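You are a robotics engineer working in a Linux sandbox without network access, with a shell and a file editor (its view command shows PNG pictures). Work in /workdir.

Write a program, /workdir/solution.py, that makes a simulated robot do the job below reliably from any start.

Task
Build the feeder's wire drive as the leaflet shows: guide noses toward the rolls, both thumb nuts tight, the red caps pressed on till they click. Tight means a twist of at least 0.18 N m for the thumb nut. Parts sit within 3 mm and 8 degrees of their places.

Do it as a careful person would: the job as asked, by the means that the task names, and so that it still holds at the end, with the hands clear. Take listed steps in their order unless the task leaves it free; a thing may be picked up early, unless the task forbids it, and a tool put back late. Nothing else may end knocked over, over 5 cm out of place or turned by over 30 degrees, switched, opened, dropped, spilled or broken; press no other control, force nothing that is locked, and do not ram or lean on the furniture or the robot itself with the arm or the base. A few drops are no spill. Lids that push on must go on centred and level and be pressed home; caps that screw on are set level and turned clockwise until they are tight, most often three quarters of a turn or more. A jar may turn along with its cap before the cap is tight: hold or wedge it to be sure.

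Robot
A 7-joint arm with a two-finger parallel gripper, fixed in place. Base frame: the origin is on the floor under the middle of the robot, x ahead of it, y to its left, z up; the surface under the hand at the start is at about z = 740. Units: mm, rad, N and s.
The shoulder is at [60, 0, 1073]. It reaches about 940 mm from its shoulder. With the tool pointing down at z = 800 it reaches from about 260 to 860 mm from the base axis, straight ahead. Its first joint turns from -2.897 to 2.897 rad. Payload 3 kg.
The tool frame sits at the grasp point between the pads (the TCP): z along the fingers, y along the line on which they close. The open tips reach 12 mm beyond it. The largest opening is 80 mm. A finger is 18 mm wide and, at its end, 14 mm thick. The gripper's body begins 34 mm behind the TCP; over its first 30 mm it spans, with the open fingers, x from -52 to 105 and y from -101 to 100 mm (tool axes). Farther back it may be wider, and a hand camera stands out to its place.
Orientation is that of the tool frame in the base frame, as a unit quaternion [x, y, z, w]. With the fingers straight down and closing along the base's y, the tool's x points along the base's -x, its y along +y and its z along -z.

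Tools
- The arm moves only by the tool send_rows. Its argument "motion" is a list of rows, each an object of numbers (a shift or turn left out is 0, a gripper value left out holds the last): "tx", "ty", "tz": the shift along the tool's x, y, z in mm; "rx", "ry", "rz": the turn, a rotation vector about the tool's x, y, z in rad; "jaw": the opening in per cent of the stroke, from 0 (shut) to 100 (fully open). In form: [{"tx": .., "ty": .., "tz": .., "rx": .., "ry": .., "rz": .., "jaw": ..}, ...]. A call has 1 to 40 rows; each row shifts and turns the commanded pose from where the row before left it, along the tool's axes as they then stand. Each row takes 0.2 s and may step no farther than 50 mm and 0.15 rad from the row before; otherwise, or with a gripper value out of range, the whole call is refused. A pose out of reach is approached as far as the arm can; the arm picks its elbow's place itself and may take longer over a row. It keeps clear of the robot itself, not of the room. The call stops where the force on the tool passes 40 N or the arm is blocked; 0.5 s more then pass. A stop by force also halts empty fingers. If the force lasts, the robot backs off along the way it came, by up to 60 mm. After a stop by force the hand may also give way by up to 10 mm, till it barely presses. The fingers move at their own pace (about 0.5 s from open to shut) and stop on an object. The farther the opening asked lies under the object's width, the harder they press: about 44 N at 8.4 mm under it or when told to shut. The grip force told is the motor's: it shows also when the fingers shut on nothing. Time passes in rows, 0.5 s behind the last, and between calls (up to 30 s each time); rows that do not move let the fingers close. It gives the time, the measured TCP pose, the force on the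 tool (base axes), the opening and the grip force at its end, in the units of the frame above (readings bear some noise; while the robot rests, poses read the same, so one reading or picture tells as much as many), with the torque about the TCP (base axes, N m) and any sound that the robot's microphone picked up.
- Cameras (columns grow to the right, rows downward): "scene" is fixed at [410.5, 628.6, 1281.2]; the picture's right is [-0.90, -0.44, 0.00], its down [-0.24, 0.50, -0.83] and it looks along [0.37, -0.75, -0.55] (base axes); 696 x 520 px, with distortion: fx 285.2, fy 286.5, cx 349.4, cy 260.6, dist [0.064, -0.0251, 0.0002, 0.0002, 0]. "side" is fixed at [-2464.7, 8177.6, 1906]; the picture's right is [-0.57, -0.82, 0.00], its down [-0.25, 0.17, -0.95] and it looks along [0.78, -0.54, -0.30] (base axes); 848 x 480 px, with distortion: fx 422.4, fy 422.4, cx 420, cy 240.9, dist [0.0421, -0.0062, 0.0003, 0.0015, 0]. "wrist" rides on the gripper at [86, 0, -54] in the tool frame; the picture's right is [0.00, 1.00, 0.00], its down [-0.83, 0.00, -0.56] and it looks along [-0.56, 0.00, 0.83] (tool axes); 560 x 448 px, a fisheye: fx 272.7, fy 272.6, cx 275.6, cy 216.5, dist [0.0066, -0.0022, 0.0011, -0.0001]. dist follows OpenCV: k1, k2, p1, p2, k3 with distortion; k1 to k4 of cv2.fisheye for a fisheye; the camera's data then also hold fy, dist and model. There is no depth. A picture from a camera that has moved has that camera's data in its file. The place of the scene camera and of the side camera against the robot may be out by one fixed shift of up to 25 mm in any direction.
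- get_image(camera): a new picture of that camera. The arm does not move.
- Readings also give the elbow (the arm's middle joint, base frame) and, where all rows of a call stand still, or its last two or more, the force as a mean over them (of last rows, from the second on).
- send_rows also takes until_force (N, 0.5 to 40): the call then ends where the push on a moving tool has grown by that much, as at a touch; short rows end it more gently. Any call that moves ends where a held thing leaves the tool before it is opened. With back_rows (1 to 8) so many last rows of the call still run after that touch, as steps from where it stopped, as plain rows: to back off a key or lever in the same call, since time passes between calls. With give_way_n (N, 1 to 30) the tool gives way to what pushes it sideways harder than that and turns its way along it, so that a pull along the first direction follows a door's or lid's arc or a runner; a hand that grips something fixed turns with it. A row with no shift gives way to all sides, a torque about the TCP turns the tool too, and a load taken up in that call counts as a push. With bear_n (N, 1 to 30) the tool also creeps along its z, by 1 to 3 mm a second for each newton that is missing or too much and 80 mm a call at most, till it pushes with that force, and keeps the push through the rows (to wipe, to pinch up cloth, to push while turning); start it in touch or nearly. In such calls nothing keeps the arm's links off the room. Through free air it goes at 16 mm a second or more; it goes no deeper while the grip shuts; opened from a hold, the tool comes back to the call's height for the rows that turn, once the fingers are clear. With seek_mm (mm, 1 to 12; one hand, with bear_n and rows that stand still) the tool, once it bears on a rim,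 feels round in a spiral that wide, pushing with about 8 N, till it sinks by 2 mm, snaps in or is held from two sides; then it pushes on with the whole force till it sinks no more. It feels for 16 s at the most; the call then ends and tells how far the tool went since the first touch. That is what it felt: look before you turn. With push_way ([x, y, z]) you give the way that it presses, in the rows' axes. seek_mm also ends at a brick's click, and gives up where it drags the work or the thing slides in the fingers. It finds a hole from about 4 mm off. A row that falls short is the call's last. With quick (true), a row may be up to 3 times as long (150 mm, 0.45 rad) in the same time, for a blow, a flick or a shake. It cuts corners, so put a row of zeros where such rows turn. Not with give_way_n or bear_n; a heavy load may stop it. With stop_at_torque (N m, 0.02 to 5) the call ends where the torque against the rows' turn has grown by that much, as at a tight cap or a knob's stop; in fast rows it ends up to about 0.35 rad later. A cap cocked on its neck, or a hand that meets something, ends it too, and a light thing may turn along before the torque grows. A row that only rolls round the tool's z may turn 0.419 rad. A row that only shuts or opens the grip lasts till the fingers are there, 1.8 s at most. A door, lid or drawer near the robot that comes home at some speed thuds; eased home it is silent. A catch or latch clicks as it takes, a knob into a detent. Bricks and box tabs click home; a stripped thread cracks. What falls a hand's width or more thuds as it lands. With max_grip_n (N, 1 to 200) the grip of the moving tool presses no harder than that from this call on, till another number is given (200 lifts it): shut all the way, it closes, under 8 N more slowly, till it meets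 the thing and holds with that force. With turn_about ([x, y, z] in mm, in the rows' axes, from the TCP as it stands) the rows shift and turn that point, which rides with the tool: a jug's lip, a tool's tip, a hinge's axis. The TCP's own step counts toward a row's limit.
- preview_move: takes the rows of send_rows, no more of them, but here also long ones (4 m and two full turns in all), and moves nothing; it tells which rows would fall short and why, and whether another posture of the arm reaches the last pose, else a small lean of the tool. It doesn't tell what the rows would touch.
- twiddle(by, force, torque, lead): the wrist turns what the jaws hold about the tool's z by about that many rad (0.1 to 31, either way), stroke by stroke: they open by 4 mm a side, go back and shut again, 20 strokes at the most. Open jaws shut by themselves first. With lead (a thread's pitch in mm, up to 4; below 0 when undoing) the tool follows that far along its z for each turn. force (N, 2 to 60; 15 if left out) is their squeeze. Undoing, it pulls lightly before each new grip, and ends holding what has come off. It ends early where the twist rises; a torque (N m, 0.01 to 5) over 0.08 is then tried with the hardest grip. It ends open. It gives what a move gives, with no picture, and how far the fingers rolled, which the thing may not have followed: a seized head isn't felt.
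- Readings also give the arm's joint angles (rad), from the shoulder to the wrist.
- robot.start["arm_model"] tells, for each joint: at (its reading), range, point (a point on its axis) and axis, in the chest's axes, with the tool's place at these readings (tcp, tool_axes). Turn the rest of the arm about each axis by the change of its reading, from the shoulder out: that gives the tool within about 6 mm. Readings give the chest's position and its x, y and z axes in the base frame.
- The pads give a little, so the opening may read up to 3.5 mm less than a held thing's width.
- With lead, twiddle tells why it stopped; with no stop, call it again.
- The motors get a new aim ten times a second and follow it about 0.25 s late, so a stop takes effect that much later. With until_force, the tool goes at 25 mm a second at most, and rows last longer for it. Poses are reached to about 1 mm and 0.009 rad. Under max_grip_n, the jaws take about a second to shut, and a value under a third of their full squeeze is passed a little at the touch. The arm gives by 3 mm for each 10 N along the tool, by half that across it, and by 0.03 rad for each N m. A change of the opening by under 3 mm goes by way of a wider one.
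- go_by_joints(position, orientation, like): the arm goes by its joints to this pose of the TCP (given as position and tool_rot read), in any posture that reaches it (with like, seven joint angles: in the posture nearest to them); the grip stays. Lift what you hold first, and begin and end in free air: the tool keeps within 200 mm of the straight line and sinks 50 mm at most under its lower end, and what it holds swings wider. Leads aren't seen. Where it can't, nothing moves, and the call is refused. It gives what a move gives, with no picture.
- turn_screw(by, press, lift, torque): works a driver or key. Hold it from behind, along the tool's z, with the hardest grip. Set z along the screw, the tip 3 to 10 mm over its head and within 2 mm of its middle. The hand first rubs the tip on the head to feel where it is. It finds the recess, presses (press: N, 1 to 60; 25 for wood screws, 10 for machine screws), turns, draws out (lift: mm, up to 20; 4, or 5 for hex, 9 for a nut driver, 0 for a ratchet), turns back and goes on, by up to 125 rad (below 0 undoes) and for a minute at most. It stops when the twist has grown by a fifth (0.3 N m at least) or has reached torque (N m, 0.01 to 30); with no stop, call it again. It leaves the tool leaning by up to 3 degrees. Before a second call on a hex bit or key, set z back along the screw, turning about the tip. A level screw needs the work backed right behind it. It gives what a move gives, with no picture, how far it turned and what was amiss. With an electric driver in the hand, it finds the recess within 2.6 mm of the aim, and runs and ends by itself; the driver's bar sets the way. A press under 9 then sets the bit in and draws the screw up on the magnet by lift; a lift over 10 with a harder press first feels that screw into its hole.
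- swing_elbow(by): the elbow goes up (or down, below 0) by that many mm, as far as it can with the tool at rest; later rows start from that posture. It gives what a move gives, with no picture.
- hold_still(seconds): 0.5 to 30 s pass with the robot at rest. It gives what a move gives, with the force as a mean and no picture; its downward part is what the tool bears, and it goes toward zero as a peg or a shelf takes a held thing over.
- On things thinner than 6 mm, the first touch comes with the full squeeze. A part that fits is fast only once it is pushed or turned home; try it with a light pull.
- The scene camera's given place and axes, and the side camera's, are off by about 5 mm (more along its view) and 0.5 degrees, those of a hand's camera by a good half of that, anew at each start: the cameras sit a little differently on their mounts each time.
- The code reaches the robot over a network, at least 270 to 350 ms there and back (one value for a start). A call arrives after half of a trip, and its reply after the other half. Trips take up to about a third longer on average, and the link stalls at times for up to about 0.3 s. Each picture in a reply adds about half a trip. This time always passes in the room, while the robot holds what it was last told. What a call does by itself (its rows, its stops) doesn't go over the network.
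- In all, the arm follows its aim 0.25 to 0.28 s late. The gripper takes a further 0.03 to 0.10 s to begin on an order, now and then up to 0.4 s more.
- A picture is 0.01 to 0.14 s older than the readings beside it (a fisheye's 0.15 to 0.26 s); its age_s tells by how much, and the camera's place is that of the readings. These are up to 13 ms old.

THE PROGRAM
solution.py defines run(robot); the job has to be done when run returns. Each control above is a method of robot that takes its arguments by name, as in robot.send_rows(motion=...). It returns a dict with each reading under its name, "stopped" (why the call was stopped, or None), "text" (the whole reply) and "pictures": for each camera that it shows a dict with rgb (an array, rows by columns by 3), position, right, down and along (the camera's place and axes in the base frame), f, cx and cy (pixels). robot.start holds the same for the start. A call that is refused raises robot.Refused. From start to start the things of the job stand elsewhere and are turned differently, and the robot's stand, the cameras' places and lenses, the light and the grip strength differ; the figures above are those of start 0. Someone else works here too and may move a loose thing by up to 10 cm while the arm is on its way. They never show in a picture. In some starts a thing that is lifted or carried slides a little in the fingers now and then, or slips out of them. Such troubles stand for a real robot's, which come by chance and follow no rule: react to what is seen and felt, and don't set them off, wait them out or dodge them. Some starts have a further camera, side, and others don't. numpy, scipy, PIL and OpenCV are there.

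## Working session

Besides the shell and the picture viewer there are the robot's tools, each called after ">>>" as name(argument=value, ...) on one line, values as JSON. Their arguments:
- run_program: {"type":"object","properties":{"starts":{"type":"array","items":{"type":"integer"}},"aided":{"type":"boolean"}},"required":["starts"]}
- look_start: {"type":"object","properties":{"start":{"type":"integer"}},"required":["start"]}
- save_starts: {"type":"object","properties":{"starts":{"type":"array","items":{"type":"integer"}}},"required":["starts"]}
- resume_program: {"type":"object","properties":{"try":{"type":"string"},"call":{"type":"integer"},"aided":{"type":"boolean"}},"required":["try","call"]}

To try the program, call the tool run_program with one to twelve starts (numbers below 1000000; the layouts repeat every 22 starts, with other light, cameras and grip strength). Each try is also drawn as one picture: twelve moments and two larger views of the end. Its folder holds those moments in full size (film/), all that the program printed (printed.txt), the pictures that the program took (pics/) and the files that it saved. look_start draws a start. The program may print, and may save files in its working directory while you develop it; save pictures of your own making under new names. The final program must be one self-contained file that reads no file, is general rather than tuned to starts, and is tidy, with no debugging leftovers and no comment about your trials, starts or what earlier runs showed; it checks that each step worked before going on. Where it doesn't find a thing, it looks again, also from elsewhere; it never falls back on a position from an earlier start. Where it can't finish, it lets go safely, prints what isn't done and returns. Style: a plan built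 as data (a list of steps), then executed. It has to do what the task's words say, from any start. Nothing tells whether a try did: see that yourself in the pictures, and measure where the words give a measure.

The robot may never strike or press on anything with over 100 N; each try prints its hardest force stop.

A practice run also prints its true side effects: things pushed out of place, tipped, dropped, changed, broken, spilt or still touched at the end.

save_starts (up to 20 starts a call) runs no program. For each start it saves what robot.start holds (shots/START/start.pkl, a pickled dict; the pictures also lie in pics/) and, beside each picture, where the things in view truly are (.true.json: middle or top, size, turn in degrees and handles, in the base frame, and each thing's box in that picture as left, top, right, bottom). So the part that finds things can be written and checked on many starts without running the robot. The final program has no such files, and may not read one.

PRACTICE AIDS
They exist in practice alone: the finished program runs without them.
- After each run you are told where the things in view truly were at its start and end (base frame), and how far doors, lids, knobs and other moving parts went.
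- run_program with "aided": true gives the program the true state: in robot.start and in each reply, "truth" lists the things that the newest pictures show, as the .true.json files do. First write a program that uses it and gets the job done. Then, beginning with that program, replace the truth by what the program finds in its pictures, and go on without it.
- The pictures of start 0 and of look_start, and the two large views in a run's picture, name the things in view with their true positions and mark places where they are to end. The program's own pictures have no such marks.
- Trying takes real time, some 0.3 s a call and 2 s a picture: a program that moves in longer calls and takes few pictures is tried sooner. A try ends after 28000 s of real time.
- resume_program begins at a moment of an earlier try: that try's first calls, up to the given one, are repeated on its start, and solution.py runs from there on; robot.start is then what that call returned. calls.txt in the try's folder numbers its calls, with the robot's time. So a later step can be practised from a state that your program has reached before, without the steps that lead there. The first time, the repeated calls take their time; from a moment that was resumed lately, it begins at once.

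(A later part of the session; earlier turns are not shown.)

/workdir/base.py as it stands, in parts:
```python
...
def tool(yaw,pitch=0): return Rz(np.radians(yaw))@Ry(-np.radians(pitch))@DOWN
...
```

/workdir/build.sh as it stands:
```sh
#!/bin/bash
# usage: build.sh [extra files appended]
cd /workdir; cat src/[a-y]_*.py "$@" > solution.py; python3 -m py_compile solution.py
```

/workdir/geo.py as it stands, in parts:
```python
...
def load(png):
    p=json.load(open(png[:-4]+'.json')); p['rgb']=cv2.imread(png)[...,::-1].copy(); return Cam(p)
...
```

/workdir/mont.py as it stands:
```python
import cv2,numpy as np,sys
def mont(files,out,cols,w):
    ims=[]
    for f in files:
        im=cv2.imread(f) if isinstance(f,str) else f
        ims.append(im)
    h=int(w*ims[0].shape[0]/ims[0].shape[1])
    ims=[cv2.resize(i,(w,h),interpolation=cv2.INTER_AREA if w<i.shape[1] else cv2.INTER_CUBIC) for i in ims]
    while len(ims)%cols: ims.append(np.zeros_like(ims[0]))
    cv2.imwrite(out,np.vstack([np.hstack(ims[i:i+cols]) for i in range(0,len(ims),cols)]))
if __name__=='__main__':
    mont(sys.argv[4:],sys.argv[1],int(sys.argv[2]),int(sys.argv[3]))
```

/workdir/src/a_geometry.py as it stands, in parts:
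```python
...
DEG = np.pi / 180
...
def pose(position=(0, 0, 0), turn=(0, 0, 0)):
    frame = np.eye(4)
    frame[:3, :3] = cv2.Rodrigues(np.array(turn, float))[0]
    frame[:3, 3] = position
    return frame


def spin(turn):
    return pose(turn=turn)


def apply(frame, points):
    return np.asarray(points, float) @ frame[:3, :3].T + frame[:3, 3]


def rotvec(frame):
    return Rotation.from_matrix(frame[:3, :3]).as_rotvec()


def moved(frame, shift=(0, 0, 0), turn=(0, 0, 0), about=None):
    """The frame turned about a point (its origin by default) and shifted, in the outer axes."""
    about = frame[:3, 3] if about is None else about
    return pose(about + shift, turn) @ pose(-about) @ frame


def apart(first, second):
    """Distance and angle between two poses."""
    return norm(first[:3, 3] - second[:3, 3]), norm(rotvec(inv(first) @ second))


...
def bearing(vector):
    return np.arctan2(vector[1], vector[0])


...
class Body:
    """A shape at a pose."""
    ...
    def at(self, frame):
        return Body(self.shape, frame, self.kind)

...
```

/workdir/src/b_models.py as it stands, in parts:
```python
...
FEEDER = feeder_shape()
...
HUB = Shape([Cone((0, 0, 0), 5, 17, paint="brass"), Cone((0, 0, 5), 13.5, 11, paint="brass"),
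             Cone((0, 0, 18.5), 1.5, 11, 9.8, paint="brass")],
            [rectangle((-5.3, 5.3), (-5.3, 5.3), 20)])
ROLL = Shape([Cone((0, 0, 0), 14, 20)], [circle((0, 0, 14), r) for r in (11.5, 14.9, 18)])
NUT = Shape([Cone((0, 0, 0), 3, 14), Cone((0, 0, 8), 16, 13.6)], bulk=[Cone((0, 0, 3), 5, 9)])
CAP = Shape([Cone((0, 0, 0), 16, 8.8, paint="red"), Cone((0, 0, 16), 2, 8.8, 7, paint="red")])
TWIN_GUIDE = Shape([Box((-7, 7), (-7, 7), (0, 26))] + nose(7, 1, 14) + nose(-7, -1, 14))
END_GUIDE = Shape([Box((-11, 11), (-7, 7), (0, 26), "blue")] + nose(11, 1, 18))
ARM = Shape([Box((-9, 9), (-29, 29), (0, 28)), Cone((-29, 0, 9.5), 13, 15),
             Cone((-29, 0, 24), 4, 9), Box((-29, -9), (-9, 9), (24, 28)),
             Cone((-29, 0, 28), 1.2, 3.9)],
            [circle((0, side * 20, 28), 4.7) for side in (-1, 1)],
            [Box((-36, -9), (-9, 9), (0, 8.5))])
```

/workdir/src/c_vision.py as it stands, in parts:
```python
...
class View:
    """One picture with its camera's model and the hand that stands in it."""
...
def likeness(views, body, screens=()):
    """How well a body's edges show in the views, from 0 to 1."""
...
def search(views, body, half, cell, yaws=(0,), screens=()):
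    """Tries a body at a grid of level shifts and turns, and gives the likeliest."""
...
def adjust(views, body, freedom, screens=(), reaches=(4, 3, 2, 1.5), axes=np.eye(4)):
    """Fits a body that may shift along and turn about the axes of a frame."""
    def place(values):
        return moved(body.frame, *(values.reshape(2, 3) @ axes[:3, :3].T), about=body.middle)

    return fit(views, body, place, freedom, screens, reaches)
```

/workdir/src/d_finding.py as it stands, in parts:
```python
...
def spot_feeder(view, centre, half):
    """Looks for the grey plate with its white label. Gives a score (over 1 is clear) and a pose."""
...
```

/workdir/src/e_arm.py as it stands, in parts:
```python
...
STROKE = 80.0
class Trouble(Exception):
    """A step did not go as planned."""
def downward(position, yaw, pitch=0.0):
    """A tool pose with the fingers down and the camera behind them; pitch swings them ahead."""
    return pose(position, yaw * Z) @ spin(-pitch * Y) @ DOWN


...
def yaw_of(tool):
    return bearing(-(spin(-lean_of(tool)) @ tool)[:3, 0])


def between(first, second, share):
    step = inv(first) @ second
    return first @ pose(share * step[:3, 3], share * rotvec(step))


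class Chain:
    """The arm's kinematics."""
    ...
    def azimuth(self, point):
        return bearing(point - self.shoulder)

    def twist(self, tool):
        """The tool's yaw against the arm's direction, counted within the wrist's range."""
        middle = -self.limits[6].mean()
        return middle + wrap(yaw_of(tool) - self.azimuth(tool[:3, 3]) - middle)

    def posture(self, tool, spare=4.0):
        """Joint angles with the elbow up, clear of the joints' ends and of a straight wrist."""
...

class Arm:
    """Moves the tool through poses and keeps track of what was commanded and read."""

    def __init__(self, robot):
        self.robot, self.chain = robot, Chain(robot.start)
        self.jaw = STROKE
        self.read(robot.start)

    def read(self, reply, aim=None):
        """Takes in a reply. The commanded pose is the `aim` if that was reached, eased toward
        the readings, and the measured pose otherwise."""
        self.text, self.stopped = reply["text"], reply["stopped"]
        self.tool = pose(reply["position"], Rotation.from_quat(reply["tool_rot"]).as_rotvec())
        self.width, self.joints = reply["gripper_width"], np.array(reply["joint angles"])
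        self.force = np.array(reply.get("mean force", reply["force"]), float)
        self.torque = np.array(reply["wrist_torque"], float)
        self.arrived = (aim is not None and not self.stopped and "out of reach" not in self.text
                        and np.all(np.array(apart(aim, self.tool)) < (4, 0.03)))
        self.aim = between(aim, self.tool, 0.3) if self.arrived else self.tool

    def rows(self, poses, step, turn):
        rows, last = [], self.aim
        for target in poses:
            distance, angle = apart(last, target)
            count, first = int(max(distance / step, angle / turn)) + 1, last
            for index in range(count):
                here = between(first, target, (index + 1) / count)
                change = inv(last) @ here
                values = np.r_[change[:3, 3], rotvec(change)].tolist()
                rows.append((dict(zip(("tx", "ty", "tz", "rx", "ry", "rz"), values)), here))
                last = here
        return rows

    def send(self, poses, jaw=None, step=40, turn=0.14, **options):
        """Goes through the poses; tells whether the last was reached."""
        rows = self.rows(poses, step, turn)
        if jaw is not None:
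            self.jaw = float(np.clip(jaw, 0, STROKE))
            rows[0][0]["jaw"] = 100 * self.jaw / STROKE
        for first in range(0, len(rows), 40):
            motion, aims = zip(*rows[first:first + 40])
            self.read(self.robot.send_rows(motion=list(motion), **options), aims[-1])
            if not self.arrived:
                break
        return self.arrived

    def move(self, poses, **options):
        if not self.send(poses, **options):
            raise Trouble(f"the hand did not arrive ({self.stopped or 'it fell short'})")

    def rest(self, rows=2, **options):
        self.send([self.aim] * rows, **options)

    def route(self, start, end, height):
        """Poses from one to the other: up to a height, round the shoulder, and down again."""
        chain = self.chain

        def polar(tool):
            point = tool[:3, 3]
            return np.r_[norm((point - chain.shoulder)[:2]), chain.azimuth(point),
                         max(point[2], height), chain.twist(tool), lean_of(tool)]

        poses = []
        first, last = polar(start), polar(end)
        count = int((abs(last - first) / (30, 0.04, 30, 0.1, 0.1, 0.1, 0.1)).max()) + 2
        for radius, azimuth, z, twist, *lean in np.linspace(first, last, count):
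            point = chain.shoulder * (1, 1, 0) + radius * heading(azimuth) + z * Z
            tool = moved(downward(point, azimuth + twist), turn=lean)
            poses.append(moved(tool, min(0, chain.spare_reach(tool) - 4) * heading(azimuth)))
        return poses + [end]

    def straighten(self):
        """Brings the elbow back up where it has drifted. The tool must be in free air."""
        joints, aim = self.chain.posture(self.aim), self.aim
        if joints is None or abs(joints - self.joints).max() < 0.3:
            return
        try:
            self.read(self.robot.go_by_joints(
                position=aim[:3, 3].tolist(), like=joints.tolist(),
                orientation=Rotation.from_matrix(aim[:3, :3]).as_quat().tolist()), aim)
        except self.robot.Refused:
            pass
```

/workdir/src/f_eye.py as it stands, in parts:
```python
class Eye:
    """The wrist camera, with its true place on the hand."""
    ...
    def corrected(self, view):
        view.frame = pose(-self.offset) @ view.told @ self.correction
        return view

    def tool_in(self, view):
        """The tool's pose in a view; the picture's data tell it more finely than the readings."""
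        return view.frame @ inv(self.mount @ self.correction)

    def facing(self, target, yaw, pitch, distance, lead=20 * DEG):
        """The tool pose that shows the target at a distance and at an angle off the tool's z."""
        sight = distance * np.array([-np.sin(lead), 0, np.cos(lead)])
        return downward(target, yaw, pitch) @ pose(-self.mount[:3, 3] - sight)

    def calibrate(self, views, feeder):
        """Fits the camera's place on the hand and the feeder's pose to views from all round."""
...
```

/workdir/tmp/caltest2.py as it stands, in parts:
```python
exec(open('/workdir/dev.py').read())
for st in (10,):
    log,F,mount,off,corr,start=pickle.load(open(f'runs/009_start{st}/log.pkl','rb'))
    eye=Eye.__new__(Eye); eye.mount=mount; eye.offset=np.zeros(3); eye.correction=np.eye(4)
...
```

```bash
cd /workdir && cat > tmp/harness.py <<'E'

import pickle,re
KINDS={'roll hub':HUB,'drive roll':ROLL,'thumb nut':NUT,'keeper cap':CAP,'twin guide':TWIN_GUIDE,'end guide':END_GUIDE,'pressure arm':ARM}
def from_truth(t):
    sh=KINDS[t['name']]; yaw=(t['yaw']+(90 if sh is ARM else 0))*DEG
    return Body(sh,pose([*t['centre'][:2],t['foot_top_z'][0]],yaw*Z)@pose(-sh.middle*[1,1,0]),t['name'])
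class H:
    def __init__(s,robot,state=None):
        np.set_printoptions(suppress=True,precision=2,linewidth=200)
        s.robot=robot; s.a=Arm(robot) if 'arm_model' in robot.start else None; s.log=[]; s.truth=[]
        if state:
            st=pickle.load(open(state,'rb')); robot.start.update({k:v for k,v in st['start'].items() if k in('arm_model','pictures')}); s.a=Arm(robot)
            s.eye=Eye(s.a); s.eye.mount,s.eye.offset,s.eye.correction=st['eye']; s.f=Body(FEEDER,st['F']); s.truth=st['truth']
        else: s.eye=Eye(s.a); s.note(robot.start.get('truth',[])); s.cal()
    def note(s,tr):
        for t in tr:
            if t['name'] in KINDS and not any(u['name']==t['name'] and norm(np.subtract(u['centre'],t['centre']))<8 for u in s.truth): s.truth.append(t)
    def look(s,tag):
        a=s.a; r=s.robot.get_image(camera='wrist'); p=r['pictures']['wrist']; s.last=r.get('truth',[]); s.log.append((tag,p,a.tool,a.width,s.last))
        if tag=='cal': s.note(s.last)
        return s.eye.corrected(View(p,a.tool,a.width))
    def go(s,t,h=900,**k): a=s.a; a.move(a.route(a.aim,t,h),**k)
    def cal(s):
        a,eye,robot=s.a,s.eye,s.robot
        _,F=max([spot_feeder(View(robot.start['pictures'][c]),802*Z,1000) for c in ('scene','wrist')],key=lambda e:e[0])
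        az=a.chain.azimuth(F[:3,3]); s.go(eye.facing(F[:3,3],az,0,300)); a.straighten(); v=s.look('cal')
        _,F=spot_feeder(v,F[:3,3],240); f=adjust([v],Body(FEEDER,F),[10,10,10,0,0,.1],reaches=(10,6,4,2)); views=[v]
        for yaw,pitch,d,lead in ((0,15,170,25),(-85,-15,190,15),(-40,0,150,35),(40,0,150,35),(85,-15,190,15),(175,0,200,35)):
            s.go(eye.facing(f.frame[:3,3],az+yaw*DEG,pitch*DEG,d,lead*DEG),880); a.straighten(); views.append(s.look('cal'))
        s.f=eye.calibrate(views,f); print('feeder',s.f.frame[:3,3],bearing(s.f.frame[:3,0])/DEG,likeness(views,s.f))
        pickle.dump(dict(start=robot.start,eye=(eye.mount,eye.offset,eye.correction),F=s.f.frame,truth=s.truth),open('state.pkl','wb'))
    def save(s): pickle.dump(s.log,open('log.pkl','wb'))
    def rel(s,fr,base=None):
        r=inv(s.f.frame if base is None else base)@fr; return '%s %s'%(r[:3,3],rotvec(r)/DEG)
    def say(s,tag,full=False):
        a=s.a; extra=[l for l in a.text.split('\n') if not re.match(r'(time|position|tool_rot|force|mean force|wrist_torque|gripper_width|finger_force|joint angles|elbow|chest)',l)]
        print(tag,(inv(s.f.frame)@a.tool)[:3,3],'F',a.force,'T',a.torque,'w',a.width,a.stopped,' | '.join(extra)[:400])
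    def tr(s,name,near):
        ts=[t for t in s.last if t['name']==name]
        if not ts: return None
        t=min(ts,key=lambda t:norm(t['centre']-near)); return apply(inv(s.f.frame),t['centre']),t['yaw'],t['tilt'],np.array(t['foot_top_z'])-802
    def pick(s,name,near,grip,width,yaws=None,open_by=14):
        """grip: tool pose in part frame"""
        a,eye=s.a,s.eye
        b=from_truth(min([t for t in s.truth if t['name']==name],key=lambda t:norm(np.array(t['centre'][:2])-near)))
        b=min([b.at(b.frame@spin(y*DEG*Z)) for y in yaws],key=lambda c:abs(a.chain.twist(c.frame@grip)-.3))
        g=b.frame@grip
        s.go(g@pose([0,0,-110]),jaw=min(80,width+open_by)); a.straighten(); a.move([g@pose([0,0,-50])]); v=s.look('pre')
        b=adjust([v],search([v],b,3,.5),[3,3,1,0,0,.05]); g=b.frame@grip; print(name,'like %.2f'%likeness([v],b),b.frame[:3,3])
        a.move([g],step=15); a.rest(3,jaw=0); s.say(' shut'); s.look('shut')
        s.hold=inv(a.tool)@b.frame; s.hold0=s.hold; s.b=b
        a.move([g@pose([0,0,-60])]); s.inhand('lift')
    def inhand(s,tag):
        v=s.look(tag); t=s.eye.tool_in(v); b=adjust([v],s.b.at(t@s.hold),[1,1,1,.02,.02,.02],axes=t); s.hold=inv(t)@b.frame
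        print(' ',tag,'like %.2f'%likeness([v],b),s.rel(s.hold,s.hold0),s.tr(b.kind,b.middle)); return v
    def place(s,seat,hover,until=6,over=2):
        a=s.a; S=s.f.frame@seat
        s.go(S@pose([0,0,hover+40])@inv(s.hold0)); a.straighten(); a.move([S@pose([0,0,hover])@inv(s.hold0)]); s.inhand('hover')
        a.send([S@pose([0,0,-over])@inv(s.hold0)],step=2.5,until_force=until); s.say(' down'); print('  part',s.rel(a.tool@s.hold0,S)); s.inhand('down')
    def release(s,by=10):
        a=s.a; a.rest(3,jaw=a.width+by); s.say(' open'); p=a.tool@s.hold; a.move([moved(a.aim,55*Z)]); s.look('after'); print('  truth',s.tr(s.b.kind,p[:3,3]))
def G(x,y,z,yaw=0,pitch=0): return downward([x,y,z],yaw*DEG,pitch*DEG)
def S(x,y,z,yaw=0): return pose([x,y,z],yaw*DEG*Z)
ANY=range(0,360,15)
E
cat > tmp/phys1.py <<'E'
def run(robot):
    h=H(robot); a=h.a
    try:
        print([(t['name'],t['centre'][:2]) for t in h.truth if 'guide' in t['name']])
        for near,y in (((526,-29),-36),((568,336),36)):
            h.pick('roll hub',near,G(0,0,18.5),22,(0,90,180,270)); h.place(S(-27,y,3),34); h.release()
        for near,y in (((472,181),-36),((728,-67),36)):
            h.pick('drive roll',near,G(0,0,14),40,ANY); h.place(S(-27,y,8,90),29); h.release()
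        h.pick('thumb nut',(691,315),G(0,0,20),28,ANY); h.place(S(-27,-36,23),14)
    finally: h.save()
E
./build.sh tmp/harness.py tmp/phys1.py
```

```text
(no output)
```

>>> run_program(starts=[4], aided=true)

```text
start 4: the program crashed; ended at 67 s after 32 calls; force stops 0; side effects: none; picture: runs/010_start4/film.png
truly, at the start (base frame, mm): roll hub middle [568.0, 336.0, 750.0], turned -32.0 degrees; drive roll middle [728.0, -67.0, 747.0], turned -161.0 degrees; pressure arm middle [636.0, -114.0, 754.0], turned 51.0 degrees; roll hub middle [526.0, -29.0, 750.0], turned 82.0 degrees; drive roll middle [472.0, 181.0, 747.0], turned -27.0 degrees; end guide middle [793.0, -72.0, 753.0], turned 1.0 degrees; pressure arm middle [537.0, -176.0, 754.0], turned -48.0 degrees; twin guide middle [464.0, -232.0, 753.0], turned -63.0 degrees; thumb nut middle [691.0, 315.0, 752.0], turned -96.0 degrees; keeper cap middle [792.0, 149.0, 749.0], turned 58.0 degrees; thumb nut middle [780.0, 312.0, 752.0], turned -58.0 degrees; keeper cap middle [473.0, 30.0, 749.0], turned -175.0 degrees
truly, at the end (base frame, mm): roll hub middle [568.0, 336.0, 750.0], turned -32.0 degrees; drive roll middle [728.0, -67.0, 747.0], turned -161.0 degrees; pressure arm middle [636.0, -114.0, 754.0], turned 51.0 degrees; roll hub middle [619.0, 65.0, 816.0], turned 92.0 degrees; drive roll middle [472.0, 181.0, 747.0], turned -27.0 degrees; end guide middle [793.0, -72.0, 753.0], turned 1.0 degrees; pressure arm middle [537.0, -176.0, 754.0], turned -48.0 degrees; twin guide middle [464.0, -232.0, 753.0], turned -63.0 degrees; thumb nut middle [691.0, 315.0, 752.0], turned -96.0 degrees; keeper cap middle [792.0, 149.0, 749.0], turned 58.0 degrees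; thumb nut middle [780.0, 312.0, 752.0], turned -58.0 degrees; keeper cap middle [473.0, 30.0, 749.0], turned -175.0 degrees; leaflet middle [957.0, 88.0, 873.0], turned -86.0 degrees
feeder [646.77 100.06 801.57] 0.09087856388592583 0.606091456510238
[('end guide', [793.0, -72.0]), ('twin guide', [464.0, -232.0]), ('end guide', [721.0, 109.0])]
roll hub like 0.55 [526.7  -29.17 737.99]
 shut [-119.17 -128.27  -42.67] F [ 0.31 -0.41  3.07] T [-0.07 -0.02 -0.02] w 21.2 None joints allow a turn about the tool's z of: [2.793, -4.538]
  lift like 0.59 [ 1.08  0.89 -0.04] [0.32 0.45 0.1 ] (array([-122.97, -129.87,    4.43]), 81.0, 1, array([-6., 14.]))
  hover like 0.58 [ 1.15  1.01 -0.03] [0.73 0.27 0.63] (array([-26.82, -35.02,  49.43]), 91.0, 1, array([38., 59.]))
 down [-25.92 -35.52  23.33] F [-1.8  0.3  2.1] T [-0.04  0.03 -0.04] w 21.2 None joints allow a turn about the tool's z of: [2.618, -4.363]
  part [ 0.15 -0.47 -0.59] [-0.02 -0.11  0.12]
  down like 0.37 [1.02 0.82 0.12] [ 0.17 -0.23  0.9 ] (array([-27.82, -35.02,  14.43]), 91.0, 1, array([ 4., 24.]))
 open [-25.92 -35.42  21.33] F [ 0.1  -0.09  0.45] T [ 0.   -0.01  0.02] w 33.1 None joints allow a turn about the tool's z of: [2.618, -4.363]
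Traceback (most recent call last):
  File "solution.py", line 785, in run
    h.pick('roll hub',near,G(0,0,18.5),22,(0,90,180,270)); h.place(S(-27,y,3),34); h.release()
                                                                                   ~~~~~~~~~^^
  File "solution.py", line 776, in release
    a=s.a; a.rest(3,jaw=a.width+by); s.say(' open'); p=a.tool@s.hold; a.move([moved(a.aim,55*Z)]); s.look('after'); print('  truth',s.tr(s.b.kind,p[:3,3]))
                                                                      ~~~~~~^^^^^^^^^^^^^^^^^^^^^
  File "solution.py", line 636, in move
    raise Trouble(f"the hand did not arrive ({self.stopped or 'it fell short'})")
<run_path>.Trouble: the hand did not arrive (stopped in row 2: the held thing left the tool; the commanded pose is now the measured one)
```

```bash
cd /workdir && python3 - <<'E'
s=open('tmp/harness.py').read()
s=s.replace("[3,3,1,0,0,.05]","[3,3,0,0,0,.05]").replace("a.move([moved(a.aim,55*Z)]); s.look('after')","up=moved(a.aim,55*Z); a.send([up]) or (print('  left?',a.stopped),a.move([up])); s.look('after')").replace("joint angles|elbow","joint|elbow")
open('tmp/harness.py','w').write(s)
E
./build.sh tmp/harness.py tmp/phys1.py
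```

```text
(no output)
```

>>> run_program(starts=[4], aided=true)

```text
start 4: the program crashed; ended at 122 s after 69 calls; force stops 0; side effects: none; picture: runs/011_start4/film.png
truly, at the start (base frame, mm): roll hub middle [568.0, 336.0, 750.0], turned -32.0 degrees; drive roll middle [728.0, -67.0, 747.0], turned -161.0 degrees; pressure arm middle [636.0, -114.0, 754.0], turned 51.0 degrees; roll hub middle [526.0, -29.0, 750.0], turned 82.0 degrees; drive roll middle [472.0, 181.0, 747.0], turned -27.0 degrees; end guide middle [793.0, -72.0, 753.0], turned 1.0 degrees; pressure arm middle [537.0, -176.0, 754.0], turned -48.0 degrees; twin guide middle [464.0, -232.0, 753.0], turned -63.0 degrees; thumb nut middle [691.0, 315.0, 752.0], turned -96.0 degrees; keeper cap middle [792.0, 149.0, 749.0], turned 58.0 degrees; thumb nut middle [780.0, 312.0, 752.0], turned -58.0 degrees; keeper cap middle [473.0, 30.0, 749.0], turned -175.0 degrees
truly, at the end (base frame, mm): roll hub middle [619.0, 136.0, 816.0], turned -87.0 degrees; drive roll middle [728.0, -67.0, 747.0], turned -161.0 degrees; pressure arm middle [636.0, -114.0, 754.0], turned 51.0 degrees; roll hub middle [620.0, 64.0, 816.0], turned 91.0 degrees; drive roll middle [619.0, 67.0, 827.0], turned 15.0 degrees; end guide middle [793.0, -72.0, 753.0], turned 1.0 degrees; pressure arm middle [537.0, -176.0, 754.0], turned -48.0 degrees; twin guide middle [464.0, -232.0, 753.0], turned -63.0 degrees; thumb nut middle [691.0, 315.0, 752.0], turned -96.0 degrees; keeper cap middle [792.0, 149.0, 749.0], turned 58.0 degrees; thumb nut middle [780.0, 312.0, 752.0], turned -58.0 degrees; keeper cap middle [473.0, 30.0, 749.0], turned -175.0 degrees; leaflet middle [957.0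, 88.0, 873.0], turned -86.0 degrees; insulating tape middle [990.0, -350.0, 749.0], turned -90.0 degrees
 [ 0.   -0.01  0.02] w 21.2 stopped in row 9: the force on the tool changed by as much as was asked; the commanded pose now lies on the row's line, as far along as the tool got stopped in row 9: the force on the tool changed by as much as was asked; the commanded pose now lies on the row's line, as far along as the tool got
  part [ 0.24 -0.62 20.57] [0.06 0.22 0.03]
  down like 0.46 [ 2.13 -2.22 -2.13] [-0.18 -0.02 -1.61] (array([-25.89,  33.68,  33.77]), -90.0, 0, array([23., 43.]))
 open [-26.49  33.98  43.37] F [-0.18  0.03  0.05] T [0. 0. 0.] w 31.2 None 
  truth (array([-27.89,  35.68,  14.77]), -87.0, 0, array([ 4., 24.]))
drive roll like 0.68 [471.05 180.82 740.  ]
 shut [-176.57   80.84  -47.03] F [-0.02 -0.29  0.49] T [-0.01 -0.01  0.02] w 38.2 None 
  lift like 0.70 [ 2.16  0.81 -1.59] [ 0.9  -1.54 -0.  ] (array([-175.87,   81.74,    4.77]), -27.0, 1, array([-3., 12.]))
  hover like 0.51 [ 2.48  0.37 -2.27] [-1.08 -0.56 -0.02] (array([-26.92, -35.32,  43.77]), 15.0, 1, array([36., 50.]))
 down [-28.02 -34.82  39.27] F [ 0.5 -0.5  0.5] T [-0.03 -0.01  0.01] w 38.2 stopped in row 7: the force on the tool changed by as much as was asked; the commanded pose now lies on the row's line, as far along as the tool got stopped in row 7: the force on the tool changed by as much as was asked; the commanded pose now lies on the row's line, as far along as the tool got
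  part [ 1.48  0.25 17.07] [-0.09  0.01  0.14]
  down like 0.55 [ 2.34  0.22 -2.14] [-1.32 -0.57 -0.02] (array([-27.92, -34.32,  31.77]), 15.0, 1, array([24., 38.]))
 open [-28.02 -34.92  39.27] F [ 0.   -0.13  0.03] T [-0.03  0.03 -0.01] w 48.4 None 
  truth (array([-27.92, -33.32,  25.77]), 15.0, 20, array([11., 39.]))
drive roll like 0.75 [727.54 -66.71 740.  ]
Traceback (most recent call last):
  File "solution.py", line 787, in run
    h.pick('drive roll',near,G(0,0,14),40,ANY); h.place(S(-27,y,8,90),29); h.release()
    ~~~~~~^^^^^^^^^^^^^^^^^^^^^^^^^^^^^^^^^^^^
  File "solution.py", line 765, in pick
    a.move([g],step=15); a.rest(3,jaw=0); s.say(' shut'); s.look('shut')
    ~~~~~~^^^^^^^^^^^^^
  File "solution.py", line 636, in move
    raise Trouble(f"the hand did not arrive ({self.stopped or 'it fell short'})")
<run_path>.Trouble: the hand did not arrive (it fell short)
```

```bash
cd /workdir && cut -c1-170 runs/011_start4/printed.txt | head -22; cat runs/011_start4/calls.txt | tr '\n' ';' | cut -c1-1800; cat > tmp/v.py <<'E'
exec(open('/workdir/dev.py').read())
import sys
log=pickle.load(open(sys.argv[1]+'/log.pkl','rb'))
ims=[]
for i,(tag,p,t,w,tr) in enumerate(log):
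    if tag=='cal': continue
    im=np.ascontiguousarray(p['rgb'][170:430,146:406,::-1]); im=np.uint8(255*(im/255)**.75); cv2.putText(im,f'{i} {tag}',(3,14),0,.5,(0,255,255)); ims.append(im)
mont(ims[int(sys.argv[2]):int(sys.argv[3])],'tmp/v.png',6,260)
E
python3 tmp/v.py runs/011_start4 0 18
```

```text
feeder [646.9  100.33 801.23] 0.02242673182961132 0.6022238924109616
[('end guide', [793.0, -72.0]), ('twin guide', [464.0, -232.0]), ('end guide', [721.0, 109.0])]
roll hub like 0.52 [525.22 -28.68 740.  ]
 shut [-121.55 -127.78  -42.53] F [-0.1   0.09  0.09] T [0.   0.03 0.03] w 21.0 None 
  lift like 0.57 [ 2.56  1.1  -2.55] [-0.07  0.58  0.27] (array([-121.95, -130.28,    7.77]), 82.0, 0, array([-3., 17.]))
  hover like 0.54 [ 2.54  1.07 -2.51] [-0.14  0.66  0.33] (array([-24.92, -35.32,  46.77]), 91.0, 0, array([35., 56.]))
 down [-27.82 -35.62  23.57] F [-0.3 -0.5  0.8] T [0.02 0.01 0.02] w 21.0 stopped in row 15: the force on the tool changed by as much as was asked; the commanded pose now
  part [-0.73 -0.81  1.87] [ 0.02 -0.22  0.21]
  down like 0.35 [ 2.36  1.14 -2.39] [-0.04  0.27 -0.16] (array([-26.92, -35.32,  14.77]), 91.0, 0, array([ 4., 24.]))
 open [-26.92 -35.22  23.47] F [-0.03  0.19  0.1 ] T [0.02 0.   0.02] w 31.1 None 
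  truth (array([-26.92, -35.32,  14.77]), 91.0, 0, array([ 4., 24.]))
roll hub like 0.69 [568.13 335.19 740.  ]
 shut [-76.41 234.4  -41.43] F [ 0.1  -0.27  0.17] T [ 0.   -0.03  0.01] w 21.2 None 
  lift like 0.52 [ 1.87 -2.23 -2.18] [-0.29  2.24 -0.5 ] (array([-78.81, 234.7 ,   8.77]), -33.0, 0, array([-3., 18.]))
  hover like 0.57 [ 2.45 -2.12 -2.35] [ 0.05  0.32 -1.12] (array([-25.89,  31.68,  47.77]), -90.0, 0, array([36., 57.]))
 down [-25.89  33.18  43.37] F [-0.9 -0.2  1.3] T [ 0.   -0.01  0.02] w 21.2 stopped in row 9: the force on the tool changed by as much as was asked; the commanded pose n
  part [ 0.24 -0.62 20.57] [0.06 0.22 0.03]
  down like 0.46 [ 2.13 -2.22 -2.13] [-0.18 -0.02 -1.61] (array([-25.89,  33.68,  33.77]), -90.0, 0, array([23., 43.]))
 open [-26.49  33.98  43.37] F [-0.18  0.03  0.05] T [0. 0. 0.] w 31.2 None 
  truth (array([-27.89,  35.68,  14.77]), -87.0, 0, array([ 4., 24.]))
drive roll like 0.68 [471.05 180.82 740.  ]
 shut [-176.57   80.84  -47.03] F [-0.02 -0.29  0.49] T [-0.01 -0.01  0.02] w 38.2 None 
1 8.7 s send_rows;2 9.1 s get_image;3 11.9 s send_rows;4 12.3 s get_image;5 16.6 s send_rows;6 16.9 s get_image;7 19.8 s send_rows;8 20.2 s get_image;9 24.5 s send_rows;10 24.9 s get_image;11 27.8 s send_rows;12 29.4 s go_by_joints;13 29.8 s get_image;14 34.6 s send_rows;15 36.1 s go_by_joints;16 36.5 s get_image;17 45.4 s send_rows;18 47.3 s go_by_joints;19 48.6 s send_rows;20 49.0 s get_image;21 50.8 s send_rows;22 52.5 s send_rows;23 52.9 s get_image;24 54.6 s send_rows;25 55.0 s get_image;26 57.9 s send_rows;27 59.2 s send_rows;28 59.6 s get_image;29 63.7 s send_rows;30 64.1 s get_image;31 65.8 s send_rows;32 67.0 s send_rows;33 67.4 s get_image;34 71.4 s send_rows;35 72.7 s send_rows;36 73.1 s get_image;37 74.9 s send_rows;38 76.6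 s send_rows;39 77.0 s get_image;40 78.5 s send_rows;41 78.9 s get_image;42 82.7 s send_rows;43 83.7 s send_rows;44 84.1 s get_image;45 86.8 s send_rows;46 87.2 s get_image;47 89.2 s send_rows;48 90.5 s send_rows;49 90.8 s get_image;50 94.0 s send_rows;51 95.3 s send_rows;52 95.7 s get_image;53 97.6 s send_rows;54 99.2 s send_rows;55 99.6 s get_image;56 101.1 s send_rows;57 101.5 s get_image;58 105.6 s send_rows;59 107.0 s send_rows;60 107.3 s get_image;61 109.9 s send_rows;62 110.2 s get_image;63 112.2 s send_rows;64 113.5 s send_rows;65 113.9 s get_image;66 118.1 s send_rows;67 119.4 s send_rows;68 119.8 s get_image;69 121.6 s send_rows;
```

View /workdir/tmp/v.png

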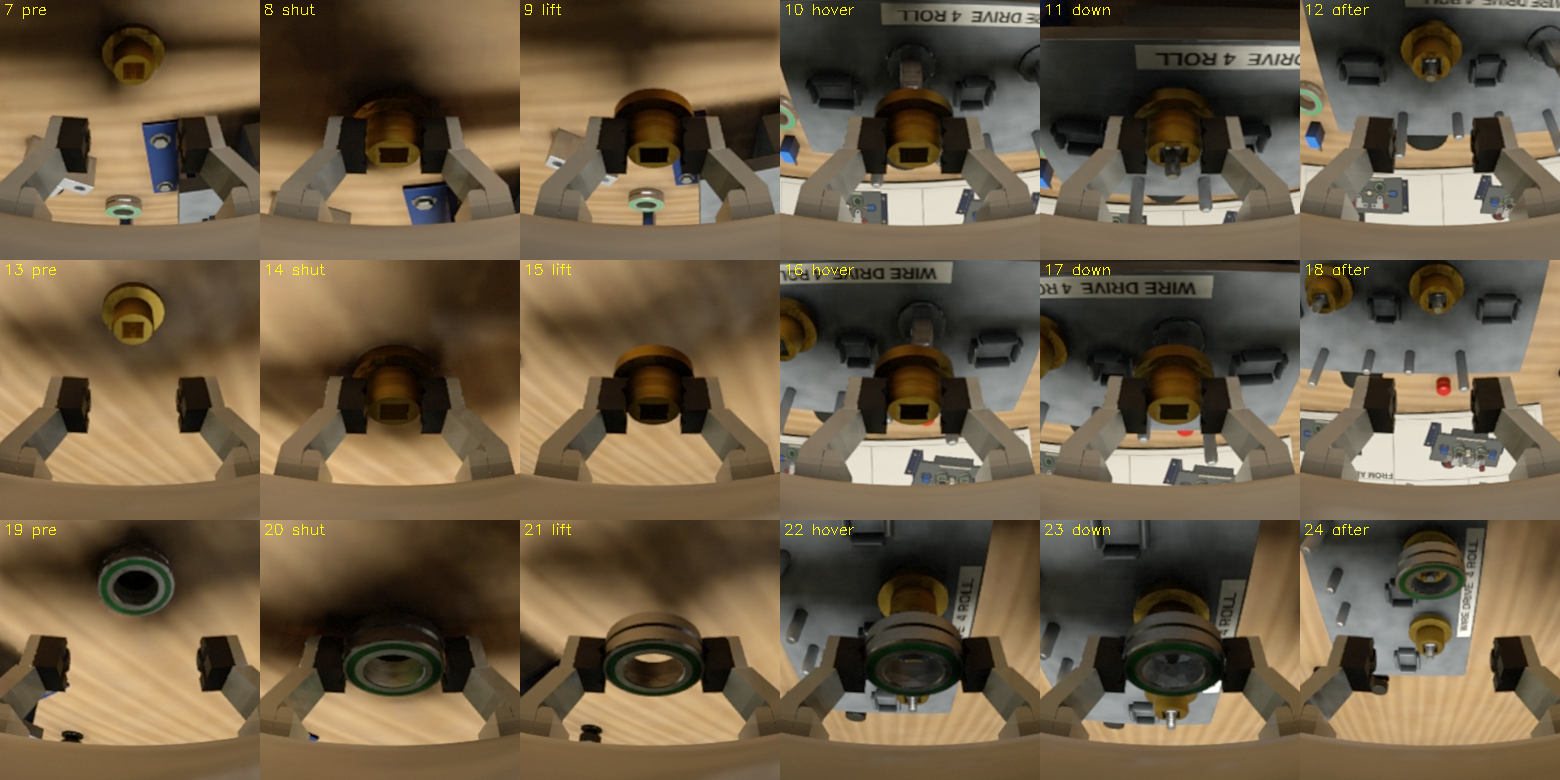

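```bash
cd /workdir && python3 - <<'E'
s=open('src/e_arm.py').read()
i=s.index('class Arm:'); j=s.index('    def route(')
s=s[:i]+'''class Arm:
    """Moves the tool through poses and keeps the newest readings."""

    def __init__(self, robot):
        self.robot, self.chain = robot, Chain(robot.start)
        self.read(robot.start)

    def read(self, reply):
        self.text, self.stopped = reply["text"], reply["stopped"]
        self.tool = pose(reply["position"], Rotation.from_quat(reply["tool_rot"]).as_rotvec())
        self.width, self.joints = reply["gripper_width"], np.array(reply["joint angles"])
        self.force = np.array(reply.get("mean force", reply["force"]), float)
        self.torque = np.array(reply["wrist_torque"], float)

    def rows(self, poses, step, turn):
        rows, last = [], self.tool
        for target in poses:
            distance, angle = apart(last, target)
            count, first = int(max(distance / step, angle / turn)) + 1, last
            for index in range(count):
                here = between(first, target, (index + 1) / count)
                change = inv(last) @ here
                values = np.r_[change[:3, 3], rotvec(change)].tolist()
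                rows.append(dict(zip(("tx", "ty", "tz", "rx", "ry", "rz"), values)))
                last = here
        return rows

    def send(self, poses, jaw=None, step=40, turn=0.14, **options):
        """Goes through the poses; tells whether the last was reached."""
        rows = self.rows(poses, step, turn)
        slack = 4 + 0.02 * apart(self.tool, poses[-1])[0]
        if jaw is not None:
            rows[0]["jaw"] = float(np.clip(100 * jaw / STROKE, 0, 100))
        for first in range(0, len(rows), 40):
            self.read(self.robot.send_rows(motion=rows[first:first + 40], **options))
            if self.stopped or "out of reach" in self.text:
                return False
        return all(np.less(apart(self.tool, poses[-1]), (slack, 0.04)))

    def move(self, poses, **options):
        if not self.send(poses, **options):
            raise Trouble(f"the hand did not arrive ({self.stopped or 'it fell short'})")

    def settle(self, target, **options):
        """Moves to a pose and corrects what is left over."""
        for _ in range(3):
            self.move([target], **options)
            if norm((target - self.tool)[:3, 3] * (1, 1, 0.5)) < 0.4:
                break

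    def rest(self, rows=2, **options):
        self.send([self.tool] * rows, **options)

'''+s[j:]
s=s.replace('''        joints, aim = self.chain.posture(self.aim), self.aim
''','''        joints = self.chain.posture(self.tool)
''').replace("position=aim[:3, 3]","position=self.tool[:3, 3]").replace("from_matrix(aim[:3, :3]).as_quat().tolist()), aim)","from_matrix(self.tool[:3, :3]).as_quat().tolist()))")
s=s.replace("np.r_[change[:3, 3], rotvec(change)].tolist()","np.r_[change[:3, 3], rotvec(change)].round(6).tolist()")
open('src/e_arm.py','w').write(s)
s=open('tmp/harness.py').read()
s=s.replace('a.aim','a.tool').replace("a.width,a.stopped,","a.width,")
s=s.replace("        g=b.frame@grip\n","        b.frame[2,3]=s.f.frame[2,3]-62; g=b.frame@grip\n")
s=s.replace("a.move([g],step=15)","a.settle(g,step=15)").replace("s.hold=inv(a.tool)@b.frame;","s.hold=inv(a.tool)@b.frame; s.hold[1,3]=inv(grip)[1,3];").replace("a.move([S@pose([0,0,hover])@inv(s.hold0)])","a.settle(S@pose([0,0,hover])@inv(s.hold0))")
open('tmp/harness.py','w').write(s)
E
cat > tmp/phys2.py <<'E'
def run(robot):
    h=H(robot,'/workdir/runs/011_start4/state.pkl'); a=h.a; t0=time.time()
    yaw=yaw_of(a.tool)
    def at(dx,dy,z): return downward(apply(h.f.frame,[-27+dx,-36+dy,z]),yaw)
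    for dx,dy in ((0,0),(0,1.5),(0,3)):
        for name,kw in (('until',dict(until_force=12)),('give',dict(until_force=12,give_way_n=2))):
            a.settle(at(dx,dy,43)); a.send([at(dx,dy,20)],step=2.5,**kw); h.say(f'{dx} {dy} {name}')
            a.send([moved(a.tool,(846-a.tool[2,3])*Z)])
        for name,kw in (('bear',dict(bear_n=10,give_way_n=2)),('seek',dict(bear_n=10,seek_mm=5))):
            a.settle(at(dx,dy,43)); a.rest(12,**kw); h.say(f'{dx} {dy} {name}')
            a.send([moved(a.tool,(846-a.tool[2,3])*Z)])
    h.look('x'); h.save()
import time
E
./build.sh tmp/harness.py tmp/phys2.py
```

```text
(no output)
```

>>> resume_program(try="011_start4", call=60, aided=true)

```text
start 4: the program ran to its end; ended at 209 s after 53 calls; force stops 0; side effects: wd roll1 is still touched; picture: runs/012_start4/film.png
truly, at the start (base frame, mm): roll hub middle [568.0, 336.0, 750.0], turned -32.0 degrees; drive roll middle [728.0, -67.0, 747.0], turned -161.0 degrees; pressure arm middle [636.0, -114.0, 754.0], turned 51.0 degrees; roll hub middle [526.0, -29.0, 750.0], turned 82.0 degrees; drive roll middle [472.0, 181.0, 747.0], turned -27.0 degrees; end guide middle [793.0, -72.0, 753.0], turned 1.0 degrees; pressure arm middle [537.0, -176.0, 754.0], turned -48.0 degrees; twin guide middle [464.0, -232.0, 753.0], turned -63.0 degrees; thumb nut middle [691.0, 315.0, 752.0], turned -96.0 degrees; keeper cap middle [792.0, 149.0, 749.0], turned 58.0 degrees; thumb nut middle [780.0, 312.0, 752.0], turned -58.0 degrees; keeper cap middle [473.0, 30.0, 749.0], turned -175.0 degrees
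truly, at the end (base frame, mm): roll hub middle [619.0, 136.0, 816.0], turned -87.0 degrees; drive roll middle [728.0, -67.0, 747.0], turned -161.0 degrees; pressure arm middle [636.0, -114.0, 754.0], turned 51.0 degrees; roll hub middle [619.0, 64.0, 816.0], turned 90.0 degrees; drive roll middle [619.0, 64.0, 839.0], turned 15.0 degrees; end guide middle [793.0, -72.0, 753.0], turned 1.0 degrees; pressure arm middle [537.0, -176.0, 754.0], turned -48.0 degrees; twin guide middle [464.0, -232.0, 753.0], turned -63.0 degrees; thumb nut middle [691.0, 315.0, 752.0], turned -96.0 degrees; keeper cap middle [792.0, 149.0, 749.0], turned 58.0 degrees; thumb nut middle [780.0, 312.0, 752.0], turned -58.0 degrees; keeper cap middle [473.0, 30.0, 749.0], turned -175.0 degrees; leaflet middle [957.0, 88.0, 873.0], turned -86.0 degrees
0 0 until [-27.52 -36.12  24.77] F [-0.4 -0.4  0.5] T [ 0.   -0.01 -0.02] w 38.0 stopped in row 10: the force on the tool changed by as much as was asked; the commanded pose now lies on the row's line, as far along as the tool got
0 0 give [-26.72 -35.82  24.77] F [-0.2 -1.   0.8] T [ 0.02 -0.03  0.05] w 38.0 stopped in row 10: the force on the tool changed by as much as was asked; the commanded pose now lies on the row's line, as far along as the tool got
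0 0 bear [-26.52 -36.22  24.67] F [-1.24 -0.4   5.76] T [ 0.01 -0.13  0.02] w 38.0 
0 0 seek [-27.72 -37.52  24.77] F [-0.08 -0.5   6.55] T [0.15 0.03 0.02] w 38.0 the tool went since the first touch: [-1.2, -1.3, 0.0]
0 1.5 until [-26.12 -34.92  38.77] F [ 0.   0.  -0.5] T [-0.04  0.02 -0.01] w 38.0 stopped in row 6: the force on the tool changed by as much as was asked; the commanded pose now lies on the row's line, as far along as the tool got
0 1.5 give [-26.02 -35.22  38.77] F [ 0.8 -1.5 -0.6] T [ 0.    0.   -0.01] w 38.0 stopped in row 6: the force on the tool changed by as much as was asked; the commanded pose now lies on the row's line, as far along as the tool got
0 1.5 bear [-26.12 -34.42  38.57] F [-0.91 -0.67  8.05] T [-0.11  0.07  0.03] w 38.0 
0 1.5 seek [-26.52 -37.52  24.87] F [-0.46 -0.02  5.78] T [-0.02  0.01 -0.01] w 38.0 the tool went since the first touch: [-0.2, -3.6, -14.1] | stopped in row 12: it sank and bears again, or is held from two sides; the commanded pose is now the measured one
0 3 until [-26.12 -32.72  38.87] F [ 0.2 -0.7  0.3] T [-0.03  0.02  0.03] w 38.0 stopped in row 6: the force on the tool changed by as much as was asked; the commanded pose now lies on the row's line, as far along as the tool got
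0 3 give [-25.82 -33.02  39.07] F [ 0.  -0.3 -0.5] T [0.   0.02 0.03] w 38.0 stopped in row 6: the force on the tool changed by as much as was asked; the commanded pose now lies on the row's line, as far along as the tool got
0 3 bear [-26.22 -32.72  38.77] F [-1.31 -0.68  8.32] T [-0.12  0.03 -0.04] w 38.0 
0 3 seek [-27.92 -37.12  24.57] F [-0.32  0.29  5.91] T [-0.01  0.03  0.01] w 38.0 the tool went since the first touch: [-1.4, -4.0, -14.1] | stopped in row 12: it sank and bears again, or is held from two sides; the commanded pose is now the measured one
```

```bash
cd /workdir && python3 - <<'E'
s=open('tmp/harness.py').read()
s=s.replace("s.say(' down'); print('  part',s.rel(a.tool@s.hold0,S)); s.inhand('down')","""print('  part',s.rel(a.tool@s.hold0,S))
        if (inv(S)@a.tool@s.hold0)[2,3]>seek: a.rest(12,bear_n=10,seek_mm=5); s.say(' seek'); print('  part',s.rel(a.tool@s.hold0,S))
        s.inhand('down')""").replace("until=6,over=2","until=6,over=3,seek=3.5")
s=s.replace("' | '.join(extra)[:400]","re.sub('; the commanded.*','',' | '.join(extra))[:400]")
open('tmp/harness.py','w').write(s)
E
cat > tmp/phys3.py <<'E'
def run(robot):
    h=H(robot,'/workdir/runs/011_start4/state.pkl'); a=h.a
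    yaw=yaw_of(a.tool)
    def at(dx,dy,z): return downward(apply(h.f.frame,[-27+dx,-36+dy,z]),yaw)
    try:
        a.settle(at(0,0,43)); a.send([at(0,0,20)],step=2.5,until_force=8); h.say('roll')
        if a.tool[2,3]>830: a.rest(12,bear_n=10,seek_mm=5)
        h.b=Body(ROLL,np.eye(4),'drive roll'); h.hold=np.eye(4); h.release()
        h.pick('thumb nut',(691,315),G(0,0,21),28,ANY); h.place(S(-27,-36,24),14,seek=99)
        for i in range(3):
            a.send([a.tool@spin(.8*Z)],turn=.2,bear_n=5,stop_at_torque=.2); h.say('turn'); h.look('turn'); print(h.tr('thumb nut',a.tool[:3,3]),a.joints[6])
    finally: h.save()
E
./build.sh tmp/harness.py tmp/phys3.py
```

```text
(no output)
```

>>> resume_program(try="011_start4", call=60, aided=true)

```text
start 4: the program ran to its end; ended at 146 s after 28 calls; force stops 0; side effects: wd nut0 is still touched; picture: runs/013_start4/film.png
truly, at the start (base frame, mm): roll hub middle [568.0, 336.0, 750.0], turned -32.0 degrees; drive roll middle [728.0, -67.0, 747.0], turned -161.0 degrees; pressure arm middle [636.0, -114.0, 754.0], turned 51.0 degrees; roll hub middle [526.0, -29.0, 750.0], turned 82.0 degrees; drive roll middle [472.0, 181.0, 747.0], turned -27.0 degrees; end guide middle [793.0, -72.0, 753.0], turned 1.0 degrees; pressure arm middle [537.0, -176.0, 754.0], turned -48.0 degrees; twin guide middle [464.0, -232.0, 753.0], turned -63.0 degrees; thumb nut middle [691.0, 315.0, 752.0], turned -96.0 degrees; keeper cap middle [792.0, 149.0, 749.0], turned 58.0 degrees; thumb nut middle [780.0, 312.0, 752.0], turned -58.0 degrees; keeper cap middle [473.0, 30.0, 749.0], turned -175.0 degrees
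truly, at the end (base frame, mm): roll hub middle [619.0, 136.0, 816.0], turned -87.0 degrees; drive roll middle [728.0, -67.0, 747.0], turned -161.0 degrees; end guide middle [721.0, 109.0, 753.0], turned 97.0 degrees; pressure arm middle [636.0, -114.0, 754.0], turned 51.0 degrees; roll hub middle [619.0, 65.0, 816.0], turned 90.0 degrees; drive roll middle [620.0, 65.0, 819.0], turned 15.0 degrees; end guide middle [793.0, -72.0, 753.0], turned 1.0 degrees; pressure arm middle [537.0, -176.0, 754.0], turned -48.0 degrees; twin guide middle [464.0, -232.0, 753.0], turned -63.0 degrees; thumb nut middle [619.0, 64.0, 844.0], turned 88.0 degrees; keeper cap middle [792.0, 149.0, 749.0], turned 58.0 degrees; thumb nut middle [780.0, 312.0, 752.0], turned -58.0 degrees; keeper cap middle [473.0, 30.0, 749.0], turned -175.0 degrees; leaflet middle [957.0, 88.0, 873.0], turned -86.0 degrees
roll [-27.82 -36.12  25.07] F [-0.4 -1.3  0.4] T [ 0.03 -0.04 -0.04] w 37.9 stopped in row 10: the force on the tool changed by as much as was asked
 open [-27.82 -36.12  25.07] F [-0.02  0.07  0.23] T [0.01 0.02 0.01] w 48.2 
  truth (array([-26.92, -35.32,  17.77]), 15.0, 0, array([10., 24.]))
thumb nut like 0.46 [690.47 314.42 739.23]
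 shut [ 43.48 213.85 -40.53] F [0.02 0.01 0.  ] T [-0.01 -0.02  0.02] w 25.6 
  lift like 0.38 [ 0.62 -0.54 -1.16] [-2.34 -3.11 -0.06] (array([ 46.18, 215.65,  11.77]), -96.0, 0, array([-1., 23.]))
  hover like 0.27 [ 1.02 -0.59 -1.25] [-2.63 -4.75 -0.04] (array([-25.92, -36.32,  51.77]), -135.0, 0, array([39., 63.]))
  part [ 0.58 -0.32 10.  ] [-0.18 -0.06  0.07]
  down like 0.28 [ 1.2  -0.67 -1.26] [-3.02 -5.88 -0.02] (array([-24.92, -36.32,  46.77]), -135.0, 0, array([34., 58.]))
turn [-26.02 -36.32  55.37] F [-0.8  0.1  5.2] T [ 0.01  0.04 -0.02] w 25.6 
(array([-24.92, -37.32,  46.77]), 179.0, 0, array([34., 58.])) 0.822
turn [-26.02 -36.52  55.37] F [-0.2 -2.2  6.6] T [ 0.01 -0.05 -0.01] w 25.6 
(array([-25.92, -38.32,  46.77]), 133.0, 0, array([34., 58.])) 1.562
turn [-26.72 -35.22  51.87] F [ 3.9 -0.3 -5.7] T [ 0.13  0.02 -0.01] w 25.6 
(array([-27.92, -36.32,  42.77]), 88.0, 0, array([30., 54.])) 2.091
```

```bash
cd /workdir && tail -3 runs/013_start4/calls.txt; cat > tmp/phys4.py <<'E'
def run(robot):
    h=H(robot,'/workdir/runs/011_start4/state.pkl'); a=h.a
    try:
        for k in range(5):
            a.rest(2,jaw=36); c=apply(h.f.frame,[-27.3,-35.8,0]); c[2]=a.tool[2,3]
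            a.send(a.route(a.tool,downward(c,100*DEG),0)) or a.send(a.route(a.tool,downward(c,100*DEG),0)); a.settle(downward(c,100*DEG)); a.rest(3,jaw=0); h.say('shut')
            for i in range(2):
                a.send([a.tool@spin(np.pi/2*Z)],turn=.15,bear_n=3,stop_at_torque=.2); h.say('turn'); st=a.stopped; h.look('turn'); print(h.tr('thumb nut',a.tool[:3,3]),a.joints[6])
                if st: break
            if st: break
        a.rest(4); h.say('rest')
    finally: h.save()
E
./build.sh tmp/harness.py tmp/phys4.py
```

```text
86 143.5 s get_image
87 145.4 s send_rows
88 145.8 s get_image
```

>>> resume_program(try="013_start4", call=88, aided=true)

```text
start 4: the program crashed; ended at 153 s after 4 calls; force stops 0; side effects: none; picture: runs/014_start4/film.png
truly, at the start (base frame, mm): roll hub middle [568.0, 336.0, 750.0], turned -32.0 degrees; drive roll middle [728.0, -67.0, 747.0], turned -161.0 degrees; pressure arm middle [636.0, -114.0, 754.0], turned 51.0 degrees; roll hub middle [526.0, -29.0, 750.0], turned 82.0 degrees; drive roll middle [472.0, 181.0, 747.0], turned -27.0 degrees; end guide middle [793.0, -72.0, 753.0], turned 1.0 degrees; pressure arm middle [537.0, -176.0, 754.0], turned -48.0 degrees; twin guide middle [464.0, -232.0, 753.0], turned -63.0 degrees; thumb nut middle [691.0, 315.0, 752.0], turned -96.0 degrees; keeper cap middle [792.0, 149.0, 749.0], turned 58.0 degrees; thumb nut middle [780.0, 312.0, 752.0], turned -58.0 degrees; keeper cap middle [473.0, 30.0, 749.0], turned -175.0 degrees
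truly, at the end (base frame, mm): roll hub middle [619.0, 136.0, 816.0], turned -87.0 degrees; drive roll middle [728.0, -67.0, 747.0], turned -161.0 degrees; end guide middle [721.0, 109.0, 753.0], turned 97.0 degrees; pressure arm middle [636.0, -114.0, 754.0], turned 51.0 degrees; roll hub middle [619.0, 65.0, 816.0], turned 90.0 degrees; drive roll middle [620.0, 65.0, 819.0], turned 15.0 degrees; end guide middle [793.0, -72.0, 753.0], turned 1.0 degrees; pressure arm middle [537.0, -176.0, 754.0], turned -48.0 degrees; twin guide middle [464.0, -232.0, 753.0], turned -63.0 degrees; thumb nut middle [619.0, 64.0, 844.0], turned 88.0 degrees; keeper cap middle [792.0, 149.0, 749.0], turned 58.0 degrees; thumb nut middle [780.0, 312.0, 752.0], turned -58.0 degrees; leaflet middle [957.0, 88.0, 873.0], turned -86.0 degrees
Traceback (most recent call last):
  File "solution.py", line 787, in run
    a.send(a.route(a.tool,downward(c,100*DEG),0)) or a.send(a.route(a.tool,downward(c,100*DEG),0)); a.settle(downward(c,100*DEG)); a.rest(3,jaw=0); h.say('shut')
                                                                                                    ~~~~~~~~^^^^^^^^^^^^^^^^^^^^^
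  File "solution.py", line 634, in settle
    self.move([target], **options)
    ~~~~~~~~~^^^^^^^^^^^^^^^^^^^^^
  File "solution.py", line 629, in move
    raise Trouble(f"the hand did not arrive ({self.stopped or 'it fell short'})")
<run_path>.Trouble: the hand did not arrive (it fell short)
```

```bash
cd /workdir && python3 - <<'E'
s=open('tmp/phys4.py').read()
s=s.replace("a.send(a.route(a.tool,downward(c,100*DEG),0)) or a.send(a.route(a.tool,downward(c,100*DEG),0));","t=a.tool@spin(-1.5*Z); a.send([t]) or a.send([t]); a.send(a.route(a.tool,downward(c,100*DEG),0));")
open('tmp/phys4.py','w').write(s)
E
./build.sh tmp/harness.py tmp/phys4.py
```

```text
(no output)
```

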